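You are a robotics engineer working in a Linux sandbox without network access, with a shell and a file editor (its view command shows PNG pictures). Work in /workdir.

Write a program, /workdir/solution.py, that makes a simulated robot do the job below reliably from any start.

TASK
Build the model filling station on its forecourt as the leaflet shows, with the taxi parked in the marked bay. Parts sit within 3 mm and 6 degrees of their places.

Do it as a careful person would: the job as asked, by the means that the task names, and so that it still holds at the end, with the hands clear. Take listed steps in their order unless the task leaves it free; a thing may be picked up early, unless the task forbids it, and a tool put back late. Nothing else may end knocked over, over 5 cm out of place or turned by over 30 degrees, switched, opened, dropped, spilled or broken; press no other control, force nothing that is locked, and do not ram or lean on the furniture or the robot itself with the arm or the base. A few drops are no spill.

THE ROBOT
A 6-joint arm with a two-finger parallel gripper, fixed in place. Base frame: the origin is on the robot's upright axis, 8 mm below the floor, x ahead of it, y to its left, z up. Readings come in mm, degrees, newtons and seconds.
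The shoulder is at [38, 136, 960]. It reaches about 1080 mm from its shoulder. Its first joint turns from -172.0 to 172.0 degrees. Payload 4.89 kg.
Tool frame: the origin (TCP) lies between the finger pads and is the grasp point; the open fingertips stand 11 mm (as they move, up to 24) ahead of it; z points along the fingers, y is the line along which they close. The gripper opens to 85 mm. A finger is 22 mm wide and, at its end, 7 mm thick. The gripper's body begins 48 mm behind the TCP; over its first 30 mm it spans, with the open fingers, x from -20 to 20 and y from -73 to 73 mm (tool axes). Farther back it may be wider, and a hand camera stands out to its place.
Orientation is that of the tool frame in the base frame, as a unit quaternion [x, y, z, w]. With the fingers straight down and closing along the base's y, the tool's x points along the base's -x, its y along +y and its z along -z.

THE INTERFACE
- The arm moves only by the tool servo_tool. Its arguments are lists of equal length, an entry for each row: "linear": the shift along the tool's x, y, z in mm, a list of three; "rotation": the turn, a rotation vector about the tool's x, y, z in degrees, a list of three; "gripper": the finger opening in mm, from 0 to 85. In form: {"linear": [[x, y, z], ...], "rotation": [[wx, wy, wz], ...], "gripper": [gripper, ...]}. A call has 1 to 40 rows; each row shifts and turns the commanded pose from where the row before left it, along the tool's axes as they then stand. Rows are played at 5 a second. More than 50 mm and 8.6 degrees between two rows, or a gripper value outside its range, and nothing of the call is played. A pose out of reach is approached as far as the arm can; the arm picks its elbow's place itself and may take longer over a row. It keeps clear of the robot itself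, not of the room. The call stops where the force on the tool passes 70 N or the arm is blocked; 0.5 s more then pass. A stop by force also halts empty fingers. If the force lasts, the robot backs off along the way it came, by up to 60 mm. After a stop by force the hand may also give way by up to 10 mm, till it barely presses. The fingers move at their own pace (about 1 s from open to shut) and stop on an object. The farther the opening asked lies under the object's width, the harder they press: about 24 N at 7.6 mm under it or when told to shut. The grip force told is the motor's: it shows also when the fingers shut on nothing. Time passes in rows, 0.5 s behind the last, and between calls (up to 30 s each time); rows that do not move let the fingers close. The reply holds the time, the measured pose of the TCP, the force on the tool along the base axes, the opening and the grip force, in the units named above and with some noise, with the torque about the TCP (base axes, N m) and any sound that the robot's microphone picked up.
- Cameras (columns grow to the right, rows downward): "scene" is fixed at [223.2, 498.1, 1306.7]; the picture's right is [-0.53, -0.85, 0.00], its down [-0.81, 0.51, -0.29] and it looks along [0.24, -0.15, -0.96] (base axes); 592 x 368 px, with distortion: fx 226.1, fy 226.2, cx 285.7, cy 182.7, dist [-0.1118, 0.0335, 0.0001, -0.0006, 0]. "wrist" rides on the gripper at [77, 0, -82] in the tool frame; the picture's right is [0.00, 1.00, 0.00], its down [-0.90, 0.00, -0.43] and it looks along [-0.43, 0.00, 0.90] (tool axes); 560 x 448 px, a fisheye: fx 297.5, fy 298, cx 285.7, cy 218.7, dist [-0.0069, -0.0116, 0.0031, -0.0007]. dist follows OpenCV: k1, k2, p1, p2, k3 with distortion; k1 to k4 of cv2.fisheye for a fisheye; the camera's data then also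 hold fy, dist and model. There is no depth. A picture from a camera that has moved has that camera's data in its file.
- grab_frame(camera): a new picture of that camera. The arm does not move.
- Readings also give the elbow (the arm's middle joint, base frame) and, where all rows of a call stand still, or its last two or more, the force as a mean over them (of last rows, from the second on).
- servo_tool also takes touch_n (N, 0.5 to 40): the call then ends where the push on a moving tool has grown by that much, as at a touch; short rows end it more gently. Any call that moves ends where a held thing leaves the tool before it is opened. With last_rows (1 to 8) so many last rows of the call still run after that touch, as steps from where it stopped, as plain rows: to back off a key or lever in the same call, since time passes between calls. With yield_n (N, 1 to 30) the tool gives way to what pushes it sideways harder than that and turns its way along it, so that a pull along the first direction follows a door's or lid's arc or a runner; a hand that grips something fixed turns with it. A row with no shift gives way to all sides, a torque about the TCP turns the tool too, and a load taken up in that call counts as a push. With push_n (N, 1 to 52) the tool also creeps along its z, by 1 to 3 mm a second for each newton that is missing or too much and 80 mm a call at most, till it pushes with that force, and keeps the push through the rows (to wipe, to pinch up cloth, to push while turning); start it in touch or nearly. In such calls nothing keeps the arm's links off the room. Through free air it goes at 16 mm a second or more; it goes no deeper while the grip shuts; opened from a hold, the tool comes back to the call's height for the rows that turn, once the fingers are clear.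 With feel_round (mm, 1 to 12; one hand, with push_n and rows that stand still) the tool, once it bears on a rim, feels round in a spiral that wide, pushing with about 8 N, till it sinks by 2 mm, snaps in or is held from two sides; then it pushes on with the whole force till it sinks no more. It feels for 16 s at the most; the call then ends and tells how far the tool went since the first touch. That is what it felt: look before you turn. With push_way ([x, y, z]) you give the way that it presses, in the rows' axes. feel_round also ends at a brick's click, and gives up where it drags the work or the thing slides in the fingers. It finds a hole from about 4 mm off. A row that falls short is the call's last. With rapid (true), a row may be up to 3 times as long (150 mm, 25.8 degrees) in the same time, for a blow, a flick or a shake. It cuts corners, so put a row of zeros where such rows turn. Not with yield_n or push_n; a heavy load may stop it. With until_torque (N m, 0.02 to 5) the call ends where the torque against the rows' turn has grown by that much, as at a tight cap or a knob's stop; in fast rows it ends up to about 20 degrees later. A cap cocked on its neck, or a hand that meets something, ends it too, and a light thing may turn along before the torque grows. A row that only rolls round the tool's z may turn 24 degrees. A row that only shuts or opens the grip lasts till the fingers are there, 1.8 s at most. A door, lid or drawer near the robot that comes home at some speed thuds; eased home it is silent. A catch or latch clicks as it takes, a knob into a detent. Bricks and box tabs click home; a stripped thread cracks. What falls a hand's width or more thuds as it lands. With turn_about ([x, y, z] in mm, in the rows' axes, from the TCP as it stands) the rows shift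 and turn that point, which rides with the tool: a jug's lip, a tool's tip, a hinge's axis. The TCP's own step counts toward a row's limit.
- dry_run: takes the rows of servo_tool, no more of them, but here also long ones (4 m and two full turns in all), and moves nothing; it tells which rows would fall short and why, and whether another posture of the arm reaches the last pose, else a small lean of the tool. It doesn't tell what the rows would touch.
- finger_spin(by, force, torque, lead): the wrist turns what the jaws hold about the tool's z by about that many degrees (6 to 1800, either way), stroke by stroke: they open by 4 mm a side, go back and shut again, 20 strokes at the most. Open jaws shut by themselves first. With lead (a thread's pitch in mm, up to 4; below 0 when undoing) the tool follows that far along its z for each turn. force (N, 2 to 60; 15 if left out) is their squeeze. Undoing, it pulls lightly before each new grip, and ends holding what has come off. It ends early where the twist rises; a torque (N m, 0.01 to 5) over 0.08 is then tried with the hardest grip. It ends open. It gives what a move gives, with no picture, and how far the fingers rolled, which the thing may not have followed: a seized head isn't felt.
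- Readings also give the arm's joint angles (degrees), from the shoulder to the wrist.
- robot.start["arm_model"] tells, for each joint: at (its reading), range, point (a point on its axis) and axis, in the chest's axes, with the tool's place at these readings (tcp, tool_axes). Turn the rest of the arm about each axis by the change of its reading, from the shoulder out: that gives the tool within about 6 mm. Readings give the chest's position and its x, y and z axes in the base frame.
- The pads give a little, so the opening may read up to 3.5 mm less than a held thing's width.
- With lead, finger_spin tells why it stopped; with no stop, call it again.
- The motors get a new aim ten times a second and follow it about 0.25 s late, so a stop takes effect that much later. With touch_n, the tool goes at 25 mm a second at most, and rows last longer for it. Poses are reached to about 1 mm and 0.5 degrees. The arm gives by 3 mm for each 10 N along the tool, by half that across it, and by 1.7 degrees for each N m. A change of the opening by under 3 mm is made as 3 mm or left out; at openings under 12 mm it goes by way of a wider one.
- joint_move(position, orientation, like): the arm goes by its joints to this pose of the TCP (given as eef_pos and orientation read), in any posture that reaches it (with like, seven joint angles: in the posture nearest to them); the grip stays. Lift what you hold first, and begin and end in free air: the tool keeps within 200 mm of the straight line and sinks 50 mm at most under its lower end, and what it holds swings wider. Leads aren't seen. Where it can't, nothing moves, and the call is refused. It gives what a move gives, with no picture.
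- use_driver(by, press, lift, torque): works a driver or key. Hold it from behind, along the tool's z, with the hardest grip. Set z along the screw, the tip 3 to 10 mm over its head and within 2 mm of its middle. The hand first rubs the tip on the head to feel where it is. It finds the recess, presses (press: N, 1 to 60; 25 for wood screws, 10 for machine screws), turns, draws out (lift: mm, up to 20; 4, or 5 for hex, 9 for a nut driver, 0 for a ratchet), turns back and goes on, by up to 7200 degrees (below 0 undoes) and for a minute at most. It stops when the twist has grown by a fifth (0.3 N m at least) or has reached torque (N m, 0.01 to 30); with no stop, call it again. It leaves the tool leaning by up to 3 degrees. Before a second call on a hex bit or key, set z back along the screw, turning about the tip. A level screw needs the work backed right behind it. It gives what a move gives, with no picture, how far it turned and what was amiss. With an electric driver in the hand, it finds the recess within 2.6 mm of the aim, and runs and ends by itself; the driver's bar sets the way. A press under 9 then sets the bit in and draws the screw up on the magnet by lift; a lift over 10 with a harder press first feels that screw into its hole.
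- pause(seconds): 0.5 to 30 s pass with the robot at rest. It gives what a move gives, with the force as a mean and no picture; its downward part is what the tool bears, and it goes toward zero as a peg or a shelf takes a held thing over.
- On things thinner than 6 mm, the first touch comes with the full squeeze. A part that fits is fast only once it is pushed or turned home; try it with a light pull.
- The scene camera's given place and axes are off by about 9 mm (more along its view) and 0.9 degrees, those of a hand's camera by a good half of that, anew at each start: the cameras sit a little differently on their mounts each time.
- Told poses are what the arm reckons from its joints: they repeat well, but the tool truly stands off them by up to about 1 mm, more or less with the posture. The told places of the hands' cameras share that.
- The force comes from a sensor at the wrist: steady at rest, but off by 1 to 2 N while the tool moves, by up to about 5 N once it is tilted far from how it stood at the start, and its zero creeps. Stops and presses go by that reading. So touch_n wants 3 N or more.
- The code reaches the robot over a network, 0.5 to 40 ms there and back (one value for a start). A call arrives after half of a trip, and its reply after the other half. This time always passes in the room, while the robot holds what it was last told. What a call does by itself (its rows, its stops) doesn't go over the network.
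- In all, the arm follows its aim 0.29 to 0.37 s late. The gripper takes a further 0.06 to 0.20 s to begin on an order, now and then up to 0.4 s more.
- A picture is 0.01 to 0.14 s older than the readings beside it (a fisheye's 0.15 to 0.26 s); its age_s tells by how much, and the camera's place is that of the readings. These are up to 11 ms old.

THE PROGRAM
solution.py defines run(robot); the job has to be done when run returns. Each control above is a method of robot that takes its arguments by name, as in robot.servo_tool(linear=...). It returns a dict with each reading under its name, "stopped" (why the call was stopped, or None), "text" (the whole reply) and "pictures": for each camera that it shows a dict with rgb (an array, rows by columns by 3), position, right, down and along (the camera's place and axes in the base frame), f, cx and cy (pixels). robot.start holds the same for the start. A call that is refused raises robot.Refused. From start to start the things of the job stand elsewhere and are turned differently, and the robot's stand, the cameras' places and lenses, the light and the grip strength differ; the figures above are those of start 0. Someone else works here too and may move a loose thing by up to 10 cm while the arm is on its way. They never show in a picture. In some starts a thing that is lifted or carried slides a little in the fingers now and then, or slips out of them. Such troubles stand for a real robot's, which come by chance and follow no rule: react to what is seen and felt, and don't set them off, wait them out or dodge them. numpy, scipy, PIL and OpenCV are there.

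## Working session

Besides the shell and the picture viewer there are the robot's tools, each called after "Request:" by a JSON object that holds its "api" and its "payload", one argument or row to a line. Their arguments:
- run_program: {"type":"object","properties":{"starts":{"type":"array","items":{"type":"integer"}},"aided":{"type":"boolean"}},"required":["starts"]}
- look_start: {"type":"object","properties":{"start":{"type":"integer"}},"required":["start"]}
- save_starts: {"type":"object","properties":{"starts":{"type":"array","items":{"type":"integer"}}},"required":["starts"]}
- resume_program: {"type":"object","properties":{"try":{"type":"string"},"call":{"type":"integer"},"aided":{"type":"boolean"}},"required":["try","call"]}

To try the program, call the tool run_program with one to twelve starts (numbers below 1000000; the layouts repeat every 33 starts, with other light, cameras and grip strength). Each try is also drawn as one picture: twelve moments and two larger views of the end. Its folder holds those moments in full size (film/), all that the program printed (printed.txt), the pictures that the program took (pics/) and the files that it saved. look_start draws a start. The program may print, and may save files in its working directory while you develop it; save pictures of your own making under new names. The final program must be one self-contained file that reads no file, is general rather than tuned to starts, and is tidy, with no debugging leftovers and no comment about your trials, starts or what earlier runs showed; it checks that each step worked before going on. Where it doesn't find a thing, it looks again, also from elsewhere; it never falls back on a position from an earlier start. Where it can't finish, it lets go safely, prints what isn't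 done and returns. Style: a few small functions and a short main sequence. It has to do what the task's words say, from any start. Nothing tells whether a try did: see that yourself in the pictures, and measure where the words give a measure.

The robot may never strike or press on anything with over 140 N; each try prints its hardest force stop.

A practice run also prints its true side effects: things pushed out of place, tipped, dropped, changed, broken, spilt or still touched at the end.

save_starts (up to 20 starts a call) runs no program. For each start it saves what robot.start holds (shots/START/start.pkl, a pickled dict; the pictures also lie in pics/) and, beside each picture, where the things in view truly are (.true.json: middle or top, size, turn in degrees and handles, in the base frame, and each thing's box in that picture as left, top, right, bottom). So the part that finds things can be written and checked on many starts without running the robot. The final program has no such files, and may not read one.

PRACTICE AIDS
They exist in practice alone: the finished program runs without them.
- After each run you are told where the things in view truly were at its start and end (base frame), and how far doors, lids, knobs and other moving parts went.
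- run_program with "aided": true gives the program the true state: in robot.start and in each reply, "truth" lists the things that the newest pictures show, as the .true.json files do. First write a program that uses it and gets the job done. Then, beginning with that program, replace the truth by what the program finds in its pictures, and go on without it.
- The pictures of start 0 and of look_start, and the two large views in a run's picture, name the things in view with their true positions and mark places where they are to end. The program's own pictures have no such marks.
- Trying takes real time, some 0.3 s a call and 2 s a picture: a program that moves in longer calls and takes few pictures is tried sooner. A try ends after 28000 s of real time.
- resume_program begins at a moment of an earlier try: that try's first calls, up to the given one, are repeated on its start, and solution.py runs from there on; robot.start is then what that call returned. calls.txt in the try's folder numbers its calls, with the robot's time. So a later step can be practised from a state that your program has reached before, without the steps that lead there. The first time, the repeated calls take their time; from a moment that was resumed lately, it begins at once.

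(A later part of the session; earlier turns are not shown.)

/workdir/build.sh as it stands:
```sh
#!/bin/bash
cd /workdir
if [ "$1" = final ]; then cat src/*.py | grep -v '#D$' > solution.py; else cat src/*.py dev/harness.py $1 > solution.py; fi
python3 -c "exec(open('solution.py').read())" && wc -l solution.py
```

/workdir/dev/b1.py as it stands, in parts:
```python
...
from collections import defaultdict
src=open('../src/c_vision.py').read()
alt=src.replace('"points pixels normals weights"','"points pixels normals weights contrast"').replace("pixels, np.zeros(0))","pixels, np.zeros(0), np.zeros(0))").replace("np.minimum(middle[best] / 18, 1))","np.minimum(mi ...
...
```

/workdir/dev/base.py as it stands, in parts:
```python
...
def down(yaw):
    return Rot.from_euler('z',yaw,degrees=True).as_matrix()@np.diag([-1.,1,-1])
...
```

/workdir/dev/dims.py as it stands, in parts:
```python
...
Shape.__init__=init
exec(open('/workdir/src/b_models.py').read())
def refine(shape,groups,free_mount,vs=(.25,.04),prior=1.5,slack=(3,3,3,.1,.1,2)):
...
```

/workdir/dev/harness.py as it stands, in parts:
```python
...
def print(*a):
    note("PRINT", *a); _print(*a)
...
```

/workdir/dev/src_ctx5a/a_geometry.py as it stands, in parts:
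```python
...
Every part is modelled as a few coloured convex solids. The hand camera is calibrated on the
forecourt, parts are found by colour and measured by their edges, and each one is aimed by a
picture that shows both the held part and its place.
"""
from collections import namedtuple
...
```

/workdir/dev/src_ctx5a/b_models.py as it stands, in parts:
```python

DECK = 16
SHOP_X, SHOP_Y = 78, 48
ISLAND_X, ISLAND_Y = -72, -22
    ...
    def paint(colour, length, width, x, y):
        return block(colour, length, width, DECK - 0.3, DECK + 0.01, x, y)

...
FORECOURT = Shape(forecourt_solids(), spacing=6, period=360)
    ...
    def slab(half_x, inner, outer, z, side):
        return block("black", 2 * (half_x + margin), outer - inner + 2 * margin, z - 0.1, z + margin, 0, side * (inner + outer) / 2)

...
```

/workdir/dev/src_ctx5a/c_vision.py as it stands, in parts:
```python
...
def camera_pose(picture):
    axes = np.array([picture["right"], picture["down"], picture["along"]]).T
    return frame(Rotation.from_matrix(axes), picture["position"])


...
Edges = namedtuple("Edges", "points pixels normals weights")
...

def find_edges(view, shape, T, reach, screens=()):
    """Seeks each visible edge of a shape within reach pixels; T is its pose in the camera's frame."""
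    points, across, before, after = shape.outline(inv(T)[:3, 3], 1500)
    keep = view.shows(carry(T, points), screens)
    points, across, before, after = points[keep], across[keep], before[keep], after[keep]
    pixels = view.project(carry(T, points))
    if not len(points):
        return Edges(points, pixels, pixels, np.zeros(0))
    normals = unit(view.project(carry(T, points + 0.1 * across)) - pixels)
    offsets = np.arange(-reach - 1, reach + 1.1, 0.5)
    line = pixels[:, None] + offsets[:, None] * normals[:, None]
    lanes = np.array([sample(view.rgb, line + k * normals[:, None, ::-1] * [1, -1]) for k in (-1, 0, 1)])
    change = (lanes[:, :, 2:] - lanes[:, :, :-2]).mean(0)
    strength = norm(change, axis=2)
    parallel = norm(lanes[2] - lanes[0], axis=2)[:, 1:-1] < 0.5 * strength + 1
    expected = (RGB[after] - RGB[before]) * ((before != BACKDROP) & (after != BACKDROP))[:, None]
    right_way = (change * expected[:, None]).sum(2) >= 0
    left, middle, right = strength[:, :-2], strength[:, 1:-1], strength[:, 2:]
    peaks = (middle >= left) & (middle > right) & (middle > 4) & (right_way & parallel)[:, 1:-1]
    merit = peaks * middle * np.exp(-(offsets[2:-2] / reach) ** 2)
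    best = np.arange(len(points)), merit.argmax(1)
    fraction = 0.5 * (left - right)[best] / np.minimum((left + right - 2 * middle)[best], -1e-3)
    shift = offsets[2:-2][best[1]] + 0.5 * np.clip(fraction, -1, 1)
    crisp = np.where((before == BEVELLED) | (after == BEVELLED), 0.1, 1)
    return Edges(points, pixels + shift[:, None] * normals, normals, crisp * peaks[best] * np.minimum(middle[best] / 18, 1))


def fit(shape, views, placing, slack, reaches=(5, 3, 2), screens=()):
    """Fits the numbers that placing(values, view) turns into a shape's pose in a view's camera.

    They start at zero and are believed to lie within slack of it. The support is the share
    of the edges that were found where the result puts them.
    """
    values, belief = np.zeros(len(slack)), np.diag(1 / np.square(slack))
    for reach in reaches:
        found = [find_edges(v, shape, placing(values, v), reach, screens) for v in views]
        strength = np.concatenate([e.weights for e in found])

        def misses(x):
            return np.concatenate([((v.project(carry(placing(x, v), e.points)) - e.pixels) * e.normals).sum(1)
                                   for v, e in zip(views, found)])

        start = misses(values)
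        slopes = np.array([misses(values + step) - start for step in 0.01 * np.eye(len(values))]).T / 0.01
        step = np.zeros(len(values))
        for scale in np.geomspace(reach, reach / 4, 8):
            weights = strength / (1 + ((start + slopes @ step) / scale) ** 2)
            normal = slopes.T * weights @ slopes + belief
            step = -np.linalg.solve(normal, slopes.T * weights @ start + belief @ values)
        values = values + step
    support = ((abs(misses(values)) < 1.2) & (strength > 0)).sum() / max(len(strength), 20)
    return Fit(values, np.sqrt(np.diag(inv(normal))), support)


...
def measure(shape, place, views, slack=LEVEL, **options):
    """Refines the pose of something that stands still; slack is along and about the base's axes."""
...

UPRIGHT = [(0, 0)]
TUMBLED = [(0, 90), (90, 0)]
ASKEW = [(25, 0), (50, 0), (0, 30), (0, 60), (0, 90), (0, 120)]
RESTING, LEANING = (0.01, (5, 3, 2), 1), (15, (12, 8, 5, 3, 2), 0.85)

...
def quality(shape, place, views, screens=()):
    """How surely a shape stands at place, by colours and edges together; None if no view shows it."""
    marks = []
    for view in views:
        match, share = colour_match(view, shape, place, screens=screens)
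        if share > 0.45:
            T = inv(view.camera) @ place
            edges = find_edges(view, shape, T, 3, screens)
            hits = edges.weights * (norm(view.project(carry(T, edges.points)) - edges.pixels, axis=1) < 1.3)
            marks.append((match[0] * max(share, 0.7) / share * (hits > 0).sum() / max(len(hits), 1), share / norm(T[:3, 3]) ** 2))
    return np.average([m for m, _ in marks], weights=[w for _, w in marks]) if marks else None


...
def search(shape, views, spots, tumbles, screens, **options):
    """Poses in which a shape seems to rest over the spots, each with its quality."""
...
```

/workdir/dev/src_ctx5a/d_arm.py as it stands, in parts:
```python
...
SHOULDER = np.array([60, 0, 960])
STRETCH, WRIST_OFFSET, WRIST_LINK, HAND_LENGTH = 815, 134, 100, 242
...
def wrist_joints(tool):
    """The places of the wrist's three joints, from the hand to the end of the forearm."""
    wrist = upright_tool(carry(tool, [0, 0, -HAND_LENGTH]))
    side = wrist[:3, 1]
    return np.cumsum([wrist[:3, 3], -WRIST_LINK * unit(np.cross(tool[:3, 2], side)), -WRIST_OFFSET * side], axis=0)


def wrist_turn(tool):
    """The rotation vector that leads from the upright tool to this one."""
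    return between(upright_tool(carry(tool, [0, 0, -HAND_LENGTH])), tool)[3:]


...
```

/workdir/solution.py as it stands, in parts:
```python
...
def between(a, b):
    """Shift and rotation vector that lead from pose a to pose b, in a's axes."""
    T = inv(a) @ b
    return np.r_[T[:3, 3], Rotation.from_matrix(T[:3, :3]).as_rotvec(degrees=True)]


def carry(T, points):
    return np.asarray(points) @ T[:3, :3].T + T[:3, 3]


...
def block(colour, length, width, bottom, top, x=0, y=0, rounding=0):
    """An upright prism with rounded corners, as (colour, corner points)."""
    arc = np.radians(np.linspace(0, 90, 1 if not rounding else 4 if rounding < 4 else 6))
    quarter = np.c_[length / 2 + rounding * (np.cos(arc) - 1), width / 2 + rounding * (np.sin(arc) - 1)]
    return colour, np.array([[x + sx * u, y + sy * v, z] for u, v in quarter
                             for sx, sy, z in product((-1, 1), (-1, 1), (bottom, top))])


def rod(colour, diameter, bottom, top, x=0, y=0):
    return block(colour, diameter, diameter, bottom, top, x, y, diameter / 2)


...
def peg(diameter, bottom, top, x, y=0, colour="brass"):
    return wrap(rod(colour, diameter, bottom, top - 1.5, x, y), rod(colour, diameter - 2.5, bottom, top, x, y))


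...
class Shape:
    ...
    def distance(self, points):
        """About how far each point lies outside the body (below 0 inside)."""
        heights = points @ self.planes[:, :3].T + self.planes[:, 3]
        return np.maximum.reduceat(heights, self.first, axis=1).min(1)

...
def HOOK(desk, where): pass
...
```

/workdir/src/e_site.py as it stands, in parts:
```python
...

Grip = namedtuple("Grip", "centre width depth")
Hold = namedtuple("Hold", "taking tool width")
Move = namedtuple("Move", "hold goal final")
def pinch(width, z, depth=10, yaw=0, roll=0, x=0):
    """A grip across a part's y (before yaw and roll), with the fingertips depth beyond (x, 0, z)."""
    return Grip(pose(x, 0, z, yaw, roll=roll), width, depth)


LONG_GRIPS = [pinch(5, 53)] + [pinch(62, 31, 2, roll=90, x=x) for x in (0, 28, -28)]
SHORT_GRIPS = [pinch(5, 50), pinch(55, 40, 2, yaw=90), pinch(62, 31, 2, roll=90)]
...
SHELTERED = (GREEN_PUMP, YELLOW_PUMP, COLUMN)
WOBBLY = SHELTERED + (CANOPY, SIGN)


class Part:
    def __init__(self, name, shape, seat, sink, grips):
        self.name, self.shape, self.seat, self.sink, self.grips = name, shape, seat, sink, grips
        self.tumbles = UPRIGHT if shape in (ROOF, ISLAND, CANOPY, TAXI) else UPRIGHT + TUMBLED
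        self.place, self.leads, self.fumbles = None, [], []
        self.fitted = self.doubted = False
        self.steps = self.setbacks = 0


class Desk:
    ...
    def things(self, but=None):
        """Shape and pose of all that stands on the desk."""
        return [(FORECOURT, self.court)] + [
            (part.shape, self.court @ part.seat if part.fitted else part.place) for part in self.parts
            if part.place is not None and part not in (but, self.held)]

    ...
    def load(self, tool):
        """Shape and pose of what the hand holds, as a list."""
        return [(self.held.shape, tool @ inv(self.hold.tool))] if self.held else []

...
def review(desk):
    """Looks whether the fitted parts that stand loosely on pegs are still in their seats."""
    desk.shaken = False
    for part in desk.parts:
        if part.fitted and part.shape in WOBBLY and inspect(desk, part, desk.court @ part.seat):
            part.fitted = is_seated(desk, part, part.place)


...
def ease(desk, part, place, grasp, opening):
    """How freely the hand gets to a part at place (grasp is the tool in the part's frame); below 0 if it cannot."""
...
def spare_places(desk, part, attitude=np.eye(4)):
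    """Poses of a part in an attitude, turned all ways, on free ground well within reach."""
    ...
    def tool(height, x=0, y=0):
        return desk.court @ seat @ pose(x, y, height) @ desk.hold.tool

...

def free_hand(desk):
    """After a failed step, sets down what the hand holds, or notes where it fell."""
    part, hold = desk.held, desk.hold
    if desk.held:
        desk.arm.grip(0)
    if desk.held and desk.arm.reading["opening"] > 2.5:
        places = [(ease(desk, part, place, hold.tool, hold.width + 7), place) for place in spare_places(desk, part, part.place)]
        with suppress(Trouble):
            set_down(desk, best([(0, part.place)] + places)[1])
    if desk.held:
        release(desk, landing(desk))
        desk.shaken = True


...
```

```bash
cd /workdir/dev && cat > s5.py <<'E'
import glob,re,sys
for f in sorted(glob.glob(f'../runs/{sys.argv[1]}/notes.txt')):
    L=open(f).read().split('\n'); name=None; P=[]; loads=[]
    for l in L:
        m=re.search(r'inspect ([a-z ]+) \[',l)
        if m:
            if len(P)>int(sys.argv[2]):
                print(f.split('/')[2],name,plan,'|',loads[-1],'|',' '.join(P))
            name=m.group(1); P=[]; loads=[]
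        if ' plan ' in l: plan=' '.join(l.split()[2:4])
        if ' load ' in l: loads.append(l.split('load')[1].replace('mytilt','').replace('tilt',''))
        m=re.search(r'probe \[(.*?)\] \[(.*?)\] \[(.*?)\]',l)
        if m: P.append(f"{-float(m.group(2).split()[2]):.1f}")
E
python3 s5.py "0[12][347]*" 2
```

```text
014_start100 left short wall True 5 |  err[ 0.1 -0.3 -0.8] -0.3  0  0 | 51.9 59.4 5.2
014_start104 long wall True 5 |  err[ 0.6 -1.1 1.1] 0.3  0  0 | 53.6 55.9 1.6
014_start106 pump island True 30 |  err[-1.3 0.5 1.5] 0.5  0  0 | 2.1 7.8 2.1
014_start107 roof True 8 |  err[-0.2 -0.1 1.6] 0.4  0  0 | 2.2 8.0 2.2
014_start108 right short wall True 5 |  err[ 0.2 -0.7 -1. ] -0.3  0  0 | 52.1 53.4 -0.6
014_start110 shop counter True 14 |  err[-0.3 0.2 -0.6] 0.3  0  0 | 4.5 5.8 -0.2
014_start110 right short wall True 5 |  err[-0.5 -0.7 0.3] -0.1  0  0 | 52.2 54.1 0.0
014_start112 pump island True 30 |  err[-0.7 0.9 4.6] 0.3  0  0 | 5.2 11.1 5.2
014_start112 pole sign True 8 |  err[-0. 0.1 1.3] -0.5  0  1 | 2.0 6.6 1.8
014_start114 roof True 8 |  err[-0.2 0.2 2.8] 0.1  0  0 | 2.9 8.9 2.7
014_start114 canopy True 8 |  err[-0.1 0.4 5. ] 0.3  0  0 | 5.0 15.8 10.1
014_start114 pole sign True 8 |  err[ 0.5 0. -0.5] -0.0  0  0 | 5.4 6.3 0.2
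014_start99 pump island True 30 |  err[-1.2 0.4 1.1] 0.4  0  0 | 1.9 7.9 2.0
017_start198 roof True 8 |  err[-0.3 -0.3 3.1] 0.0  0  0 | 3.1 8.9 3.2
017_start199 long wall True 5 |  err[0.1 0.7 0.5] -0.1  0  0 | 54.2 55.5 1.5
017_start199 green pump True 14 |  err[ 0.5 -0. 1.2] 0.3  0  0 | 2.8 8.9 2.8
017_start201 shop counter True 14 |  err[-0.6 -1. 1.6] 0.3  0  0 | 3.0 9.0 2.9
017_start201 pump island True 30 |  err[-0.2 -0.3 3.6] 0.0  0  0 | 5.1 11.2 5.1
017_start202 long wall True 5 |  err[-0.5 0.3 -2. ] 0.1  0  0 | 50.9 52.2 50.9 51.1 -1.6
017_start202 roof True 8 |  err[-1.5 0.5 2.4] -0.0  0  0 | 3.6 7.8 3.5
017_start202 yellow pump True 14 |  err[-0.8 -0.1 1.2] -0.0  0  0 | 2.7 8.7 2.7
017_start204 right short wall True 5 |  err[-0.3 -1.1 -1.9] 0.3  0  0 | 51.3 53.3 -0.8
017_start205 window wall True 5 |  err[ 1.3 -0.1 1.3] -0.3  0  0 | 52.6 54.3 0.2
017_start208 right column True 11 |  err[-0.5 -0.5 1.2] 4.4  0  0 | 1.9 8.9 1.9
017_start208 canopy True 60 |  err[ 0.7 -0.1 1.9] -0.3  0  0 | 1.7 7.6 1.9
017_start208 pole sign True 34 |  err[ 0.4 -0.4 -0.2] 0.5  0  0 | 5.4 6.0 0.8
023_start210 right short wall True 5 |  err[ 0.1 -0.3 0.8] -0.1  0  0 | 52.0 54.0 52.5 53.2 52.9 -0.2
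023_start211 window wall True 5 |  err[-1. 1.1 10.9] 0.5  0  0 | 62.6 63.9 9.8
023_start211 left short wall True 5 |  err[-0.6 1.2 3.9] 0.2  0  0 | 55.1 56.7 2.7
023_start213 pump island True 30 |  err[-0.5 -0.9 0.4] -0.3  0  0 | 2.0 8.0 2.1
023_start234 left short wall True 5 |  err[0.7 0.2 0.9] -0.5  0  0 | 52.8 54.1 52.5 53.8 52.9 0.2
023_start234 right short wall True 5 |  err[ 0.4 -0. 0.1] -0.2  0  0 | 50.9 52.5 51.0 51.7 52.0 -1.4
023_start234 canopy True 8 |  err[0.5 0.7 3.1] -0.1  0  0 | 2.2 7.8 2.4
023_start234 pole sign True 8 |  err[ 0.1 -0.3 22.4] 0.1  0  0 | 22.2 28.1 22.3
023_start237 right short wall True 5 |  err[-0.4 -0.5 -2.6] 0.3  0  0 | 51.6 53.1 -1.1
023_start239 shop counter True 14 |  err[ 0.4 -0.5 5.4] 0.1  0  0 | 4.4 10.4 4.4
023_start241 yellow pump True 14 |  err[0.3 0.4 1.7] -0.5  0  0 | 2.2 7.9 1.7
023_start241 left column True 11 |  err[0.4 0.2 2.5] 3.6  0  0 | 3.1 10.0 3.1
023_start241 canopy True 60 |  err[-0.3 0.2 3.6] 0.5  0  0 | 4.1 9.9 4.3
024_start266 pump island True 30 |  err[ 0.6 -0.4 0.5] 0.0  0  0 | 1.9 8.1 1.7
024_start269 right short wall True 5 |  err[-1.4 -2.6 -1.9] 0.2  0  0 | 53.3 59.9 53.5 53.2 53.3 52.8 51.8 52.6 53.1 53.2 53.2 53.4 52.8 51.8 -0.8
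024_start273 roof True 8 |  err[ 0.3 -0.5 3.5] 0.1  0  0 | 3.9 9.9 3.9
024_start273 green pump True 14 |  err[ 0.1 -0.2 2.3] -0.0  0  0 | 3.3 9.3 3.3
024_start277 yellow pump True 14 |  err[ 1. -0.1 4.2] -0.0  0  0 | 3.5 9.3 3.3
024_start278 left short wall True 5 |  err[-0.7 0.3 0.4] -0.5  0  0 | 52.3 53.6 52.3 -0.4
024_start302 left short wall True 5 |  err[0.4 0.6 2.4] 0.1  0  0 | 52.4 54.1 52.5 53.9 53.8 52.8 0.3
```

```bash
cd /workdir && cp -r src dev/src_ctx5b && python3 - <<'E'
def edit(f,*pairs):
    s=open(f).read()
    for a,b in pairs:
        assert s.count(a)==1,(f,s.count(a),a)
        s=s.replace(a,b)
    open(f,'w').write(s)
edit('src/a_geometry.py',('''forecourt, parts are found by colour and measured by their edges, and each one is aimed by a
picture that shows both the held part and its place.
''','''forecourt. Then, in the leaflet's order, each part is found by its colours, measured by its
edges, felt into its seat and looked at again. A forecourt that stands too far away for the
shop's walls is drawn near for them and then pushed back.
'''))
E
./build.sh final && python3 - <<'E'
import ast,re,builtins
s=open('/workdir/solution.py').read(); t=ast.parse(s)
print('leftovers',re.findall(r'#D|\bnote\(|HOOK|\btruth\b|\bopen\(|pickle|\bkeep\(|_err|NSW',s))
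loads={n.id for n in ast.walk(t) if isinstance(n,ast.Name) and isinstance(n.ctx,ast.Load)}|{n.attr for n in ast.walk(t) if isinstance(n,ast.Attribute) and isinstance(n.ctx,ast.Load)}
defs={n.name for n in ast.walk(t) if isinstance(n,(ast.FunctionDef,ast.ClassDef))}|{n.id for n in ast.walk(t) if isinstance(n,ast.Name) and isinstance(n.ctx,ast.Store)}|{n.attr for n in ast.walk(t) if isinstance(n,ast.Attribute) and isinstance(n.ctx,ast.Store)}|{(a.asname or a.name) for n in ast.walk(t) if isinstance(n,(ast.Import,ast.ImportFrom)) for a in n.names}
args={a.arg for n in ast.walk(t) if isinstance(n,ast.arguments) for a in n.args+n.kwonlyargs+[x for x in (n.vararg,n.kwarg) if x]}
print('unused',defs-loads)
print('undefined',{n.id for n in ast.walk(t) if isinstance(n,ast.Name) and isinstance(n.ctx,ast.Load)}-defs-args-set(dir(builtins)))
for f in ast.walk(t):
    if isinstance(f,ast.FunctionDef):
        l={n.id for n in ast.walk(f) if isinstance(n,ast.Name) and isinstance(n.ctx,ast.Load)}
        st={n.id for n in ast.walk(f) if isinstance(n,ast.Name) and isinstance(n.ctx,ast.Store)}|{a.arg for a in f.args.args}
        if st-l-{'_','self'}: print('local unused',f.name,st-l-{'_','self'})
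        if f.end_lineno-f.lineno>24: print('long',f.name,f.end_lineno-f.lineno)
print('palette unused',[c for c in re.findall(r'^    "(\w+)": \(\(',s,re.M) if s.count(f'"{c}"')<2])
for i,l in enumerate(s.split('\n'),1):
    if len(l)>120: print(i,len(l),l.strip())
E
```

```text
1255 solution.py
leftovers []
unused {'run', '__init__', '_'}
undefined {'trouble'}
palette unused []
226 121 solids += [paint("white", 121, 2.4, BAY_X, BAY_Y + 25.4 * s), paint("white", 2.4, 48.4, BAY_X + 59.3 * s, BAY_Y),
246 123 solids += [rod("black", 5.8, 8, 9.01, 35 * s), peg(5, 9, 16, 51 * s), peg(4, 9, 15, 22 * s), peg(4, 9, 15, 12 * s)]
258 125 return [(colour, carry(pose(z=76.6, roll=90), disc)), block("white", 28, 20, 0, 7, rounding=3), rod("white", 7.6, 7, 61),
263 122 return [wrap(block("yellow", 101, 38, 5.5, 16.5, -1, rounding=3), block("yellow", 94, 34, 5.5, 20.5, -2, rounding=3)),
294 132 return block("black", 2 * (half_x + margin), outer - inner + 2 * margin, z - 0.1, z + margin, 0, side * (inner + outer) / 2)
298 132 solids += [wrap(slab(11, gap, gap + 7, tip, s), slab(11, gap, gap + 13, tip - 16, s), slab(11, gap, gap + 15, tip - 38, s)),
394 124 return Edges(points, pixels + shift[:, None] * normals, normals, crisp * peaks[best] * np.minimum(middle[best] / 18, 1))
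473 130 marks.append((match[0] * max(share, 0.7) / share * (hits > 0).sum() / max(len(hits), 1), share / norm(T[:3, 3]) ** 2))
592 124 ray = camera_pose(picture)[:3, :3] @ [np.median(columns) - picture["cx"], np.median(rows) - picture["cy"], picture["f"]]
627 121 return tool[2, 2] < -0.45 and 250 < norm(wrist_joints(tool)[2] - SHOULDER) < STRETCH and norm(wrist_turn(tool)) < 160
704 127 ("shop counter", COUNTER, pose(SHOP_X, 52, DECK), 6, [pinch(14, 16, 8), pinch(40, 16, 8, yaw=90), pinch(30, 15, roll=90)]),
805 122 court, support = measure(FORECOURT, guess, [view], slack, screens=desk.things()[1:] + desk.load(view.tool), **options)
862 122 """Notes where each loose part may be. One that is not plain to see is sought in all pictures, then lying down too."""
977 129 if links[:, 2].min() < desk.origin[2, 3] + 90 or any(shape.distance(carry(inv(T), links)).min() < 55 for shape, T in others):
995 122 options.append((taking + putting - norm(between(part.place, goal)[3:]) / 25, Move(hold, goal, final)))
1149 128 places = [(ease(desk, part, place, hold.tool, hold.width + 7), place) for place in spare_places(desk, part, part.place)]
```

```bash
cd /workdir && python3 - <<'E'
def edit(f,*pairs):
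    s=open(f).read()
    for a,b in pairs:
        assert s.count(a)==1,(f,s.count(a),a)
        s=s.replace(a,b)
    open(f,'w').write(s)
edit('src/b_models.py',
('''DECK = 16
''','''# ---------------------------------------------------------------- models of the kit and the hand

# The forecourt's frame: x to the right and y to the back as the leaflet draws it, z up from its underside.
DECK = 16
'''),
('''BAY_Y + 25.4 * s), paint("white", 2.4''','''BAY_Y + 25.4 * s),
                   paint("white", 2.4'''),
('''peg(5, 9, 16, 51 * s), peg(4, 9, 15, 22 * s)''','''peg(5, 9, 16, 51 * s),
                   peg(4, 9, 15, 22 * s)'''),
('''rounding=3), rod("white", 7.6, 7, 61),
            rod("black", 4.8''','''rounding=3),
            rod("white", 7.6, 7, 61), rod("black", 4.8'''),
('''-1, rounding=3), block("yellow", 94''','''-1, rounding=3),
                 block("yellow", 94'''),
('''z - 0.1, z + margin, 0, side''','''z - 0.1, z + margin,
                     0, side'''),
('''slab(11, gap, gap + 13, tip - 16, s), slab(11''','''slab(11, gap, gap + 13, tip - 16, s),
                        slab(11'''))
edit('src/c_vision.py',
('''    return Edges(points, pixels + shift[:, None] * normals, normals, crisp * peaks[best] * np.minimum(middle[best] / 18, 1))
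''','''    weights = crisp * peaks[best] * np.minimum(middle[best] / 18, 1)
    return Edges(points, pixels + shift[:, None] * normals, normals, weights)
'''),
('''    marks = []
''','''    marks, weights = [], []
'''),
('''            marks.append((match[0] * max(share, 0.7) / share * (hits > 0).sum() / max(len(hits), 1), share / norm(T[:3, 3]) ** 2))
    return np.average([m for m, _ in marks], weights=[w for _, w in marks]) if marks else None
''','''            marks.append(match[0] * max(share, 0.7) / share * (hits > 0).sum() / max(len(hits), 1))
            weights.append(share / norm(T[:3, 3]) ** 2)
    return np.average(marks, weights=weights) if marks else None
'''),
('''    ray = camera_pose(picture)[:3, :3] @ [np.median(columns) - picture["cx"], np.median(rows) - picture["cy"], picture["f"]]
''','''    pixel = [np.median(columns) - picture["cx"], np.median(rows) - picture["cy"], picture["f"]]
    ray = camera_pose(picture)[:3, :3] @ pixel
'''),
('''UPRIGHT = [(0, 0)]
''','''# Pitch and roll of the ways in which a part may lie.
UPRIGHT = [(0, 0)]
'''),
('''RESTING, LEANING =''','''
# How far a fit may tilt a part, how far it seeks edges, and how much its result is trusted.
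RESTING, LEANING ='''))
s=open('src/c_vision.py').read()
a,b=s.index('def find_edges'),s.index('def fit(')
import re
s=s[:a]+re.sub(r'\bbest\b','top',s[a:b])+s[b:]
open('src/c_vision.py','w').write(s)
edit('src/d_arm.py',
('''    return tool[2, 2] < -0.45 and 250 < norm(wrist_joints(tool)[2] - SHOULDER) < STRETCH and norm(wrist_turn(tool)) < 160
''','''    span = norm(wrist_joints(tool)[2] - SHOULDER)
    return tool[2, 2] < -0.45 and 250 < span < STRETCH and norm(wrist_turn(tool)) < 160
'''))
edit('src/e_site.py',
('''Grip = namedtuple''','''# A hold has the tool's pose in a part's frame as the fingers come down, and once they have closed.
Grip = namedtuple'''),
('''LONG_GRIPS = [''','''COUNTER_GRIPS = [pinch(14, 16, 8), pinch(40, 16, 8, yaw=90), pinch(30, 15, roll=90)]
LONG_GRIPS = ['''),
('''6, [pinch(14, 16, 8), pinch(40, 16, 8, yaw=90), pinch(30, 15, roll=90)]),''','''6, COUNTER_GRIPS),'''),
('''class Part:
''','''class Part:
    """A part of the kit: where it is thought to be, where else it may be, and which grips have failed on it."""

'''),
('''    court, support = measure(FORECOURT, guess, [view], slack, screens=desk.things()[1:] + desk.load(view.tool), **options)
''','''    screens = desk.things()[1:] + desk.load(view.tool)
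    court, support = measure(FORECOURT, guess, [view], slack, screens=screens, **options)
'''),
('''One that is not plain to see is sought in all pictures, then lying down too."""''','''One that is hard to see is sought in all pictures, then lying down."""'''),
('''    if links[:, 2].min() < desk.origin[2, 3] + 90 or any(shape.distance(carry(inv(T), links)).min() < 55 for shape, T in others):
''','''    nearest = min(shape.distance(carry(inv(T), links)).min() for shape, T in others)
    if links[:, 2].min() < desk.origin[2, 3] + 90 or nearest < 55:
'''),
('''                    options.append((taking + putting - norm(between(part.place, goal)[3:]) / 25, Move(hold, goal, final)))
''','''                    turning = norm(between(part.place, goal)[3:])
                    options.append((taking + putting - turning / 25, Move(hold, goal, final)))
'''),
('''        places = [(ease(desk, part, place, hold.tool, hold.width + 7), place) for place in spare_places(desk, part, part.place)]
''','''        places = [(ease(desk, part, place, hold.tool, hold.width + 7), place)
                  for place in spare_places(desk, part, part.place)]
'''),
('''        free_hand(desk)
    with suppress(Trouble):
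        desk.travel''','''    with suppress(Trouble, robot.Refused):
        free_hand(desk)
        desk.travel'''))
E
./build.sh final && awk 'length>120' solution.py; grep -n "#D\|note(\|HOOK" solution.py; sed -n '/^def free_hand/,$p' solution.py; md5sum solution.py
```

```text
1278 solution.py
def free_hand(desk):
    """After a failed step, sets down what the hand holds, or notes where it fell."""
    part, hold = desk.held, desk.hold
    if desk.held:
        desk.arm.grip(0)
    if desk.held and desk.arm.reading["opening"] > 2.5:
        places = [(ease(desk, part, place, hold.tool, hold.width + 7), place)
                  for place in spare_places(desk, part, part.place)]
        with suppress(Trouble):
            set_down(desk, best([(0, part.place)] + places)[1])
    if desk.held:
        release(desk, landing(desk))
        desk.shaken = True


def bring(desk, part, views, aside=False):
    """Takes a part and puts it into its seat or on free ground."""
    hold, goal, final = next_move(desk, part, aside)
    part.fitted = False
    pick(desk, part, hold, views)
    if final:
        insert(desk, inv(desk.court) @ goal)
    else:
        set_down(desk, goal)


def advance(desk, part):
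    """Looks whether a part is in its seat and does what comes next. A fall and the last part call for a review."""
    views, cover = locate(desk, part), desk.cover(part)
    part.fitted = is_seated(desk, part, part.place)
    if desk.shaken or all(other.fitted for other in desk.parts):
        review(desk)
    elif not part.fitted and cover:
        bring(desk, cover, locate(desk, cover), aside=True)
    elif not part.fitted:
        bring(desk, part, views)


# After each setback a part is looked at from other sides, turned by so many degrees.
SWINGS = [0, 10, -10, 0, 20, -20, 0, 35, -35]


def build(desk, parts):
    """Works on the first part that is not in its seat, until there is none."""
    while part := next((part for part in parts if not part.fitted), None):
        if part.setbacks == len(SWINGS) or part.steps == 20:
            raise Trouble(f"the {part.name} could not be fitted")
        part.steps, desk.swing = part.steps + 1, SWINGS[part.setbacks]
        try:
            advance(desk, part)
        except Trouble as trouble:
            print(f"{part.name}: {trouble}")
            part.setbacks += 1
            free_hand(desk)


# ---------------------------------------------------------------- sliding the forecourt

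def shortfall(desk):
    """How far the forecourt has to come in for the upright hand to reach every seat."""
    def in_reach(shift):
        return all(reachable(upright_tool(carry(desk.court, [*part.seat[:2, 3] - [0, shift], HEADROOM + 100])))
                   for part in desk.parts)

    return next((shift for shift in range(0, 120, 5) if in_reach(shift)), 120)


def slide_forecourt(desk, tool, shift, opening, closing):
    """Sets the fingers to the forecourt (tool is in its frame) and slides it along its own y."""
    arm = desk.arm
    arm.jaws = opening
    desk.travel(desk.court @ tool @ pose(z=-40))
    if arm.move(desk.court @ tool, pace=5, touch_n=6):
        arm.grip(closing)
        desk.court = desk.court @ pose(y=shift)
        arm.move(desk.court @ tool, desk.court @ tool, pace=5, touch_n=20)
        arm.grip(opening)
    arm.move(arm.aim @ pose(z=-40), pace=10)
    if not sight_forecourt(desk, desk.court[:3, 3]):
        raise Trouble("the forecourt was not found after sliding it")


def draw_forecourt_near(desk):
    """Pulls the forecourt in by a corner post while some seat is out of reach."""
    for _ in range(3):
        if shortfall(desk):
            slide_forecourt(desk, pose(SHOP_X - 48, SHOP_Y - 36, 68, 90, 165), -shortfall(desk) - 8, 40, 0)


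def push_forecourt_back(desk):
    """Pushes the forecourt by its front edge back near to where it stood, as far as the last seats allow."""
    for _ in range(3):
        shift = between(desk.court, desk.origin)[1]
        if shift > 42:
            slide_forecourt(desk, pose(0, -116, 18, 90, 180), shift - 28, 80, 80)


def run(robot):
    desk = Desk(robot)
    shop = desk.parts[:6]
    try:
        find_forecourt(desk)
        survey(desk)
        draw_forecourt_near(desk)
        build(desk, shop)
        push_forecourt_back(desk)
        build(desk, desk.parts)
    except (Trouble, robot.Refused) as trouble:
        print(f"Stopped: {trouble}.")
    with suppress(Trouble, robot.Refused):
        free_hand(desk)
        desk.travel(tool_pose(robot.start))
    missing = [part.name for part in desk.parts if not part.fitted]
    print("Not done: " + ", ".join(missing) if missing else "The filling station is built and the taxi is parked.")
7e13c58e06951bed982892d2a54a6941  solution.py
```

```bash
cd /workdir && sed -i 's/^WOBBLY = SHELTERED + (CANOPY, SIGN)/WOBBLY = SHELTERED + (ROOF, CANOPY, SIGN)/; s/fitted parts that stand loosely on pegs are still/fitted parts that are easily dislodged are still/' src/e_site.py && ./build.sh final && grep -n "WOBBLY\|dislodged" solution.py && cp solution.py dev/final_v1.py && md5sum solution.py
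```

```text
1278 solution.py
738:WOBBLY = SHELTERED + (ROOF, CANOPY, SIGN)
951:    """Looks whether the fitted parts that are easily dislodged are still in their seats."""
954:        if part.fitted and part.shape in WOBBLY and inspect(desk, part, desk.court @ part.seat):
7adf942f2d4330abfb1bb68648bd57cc  solution.py
```

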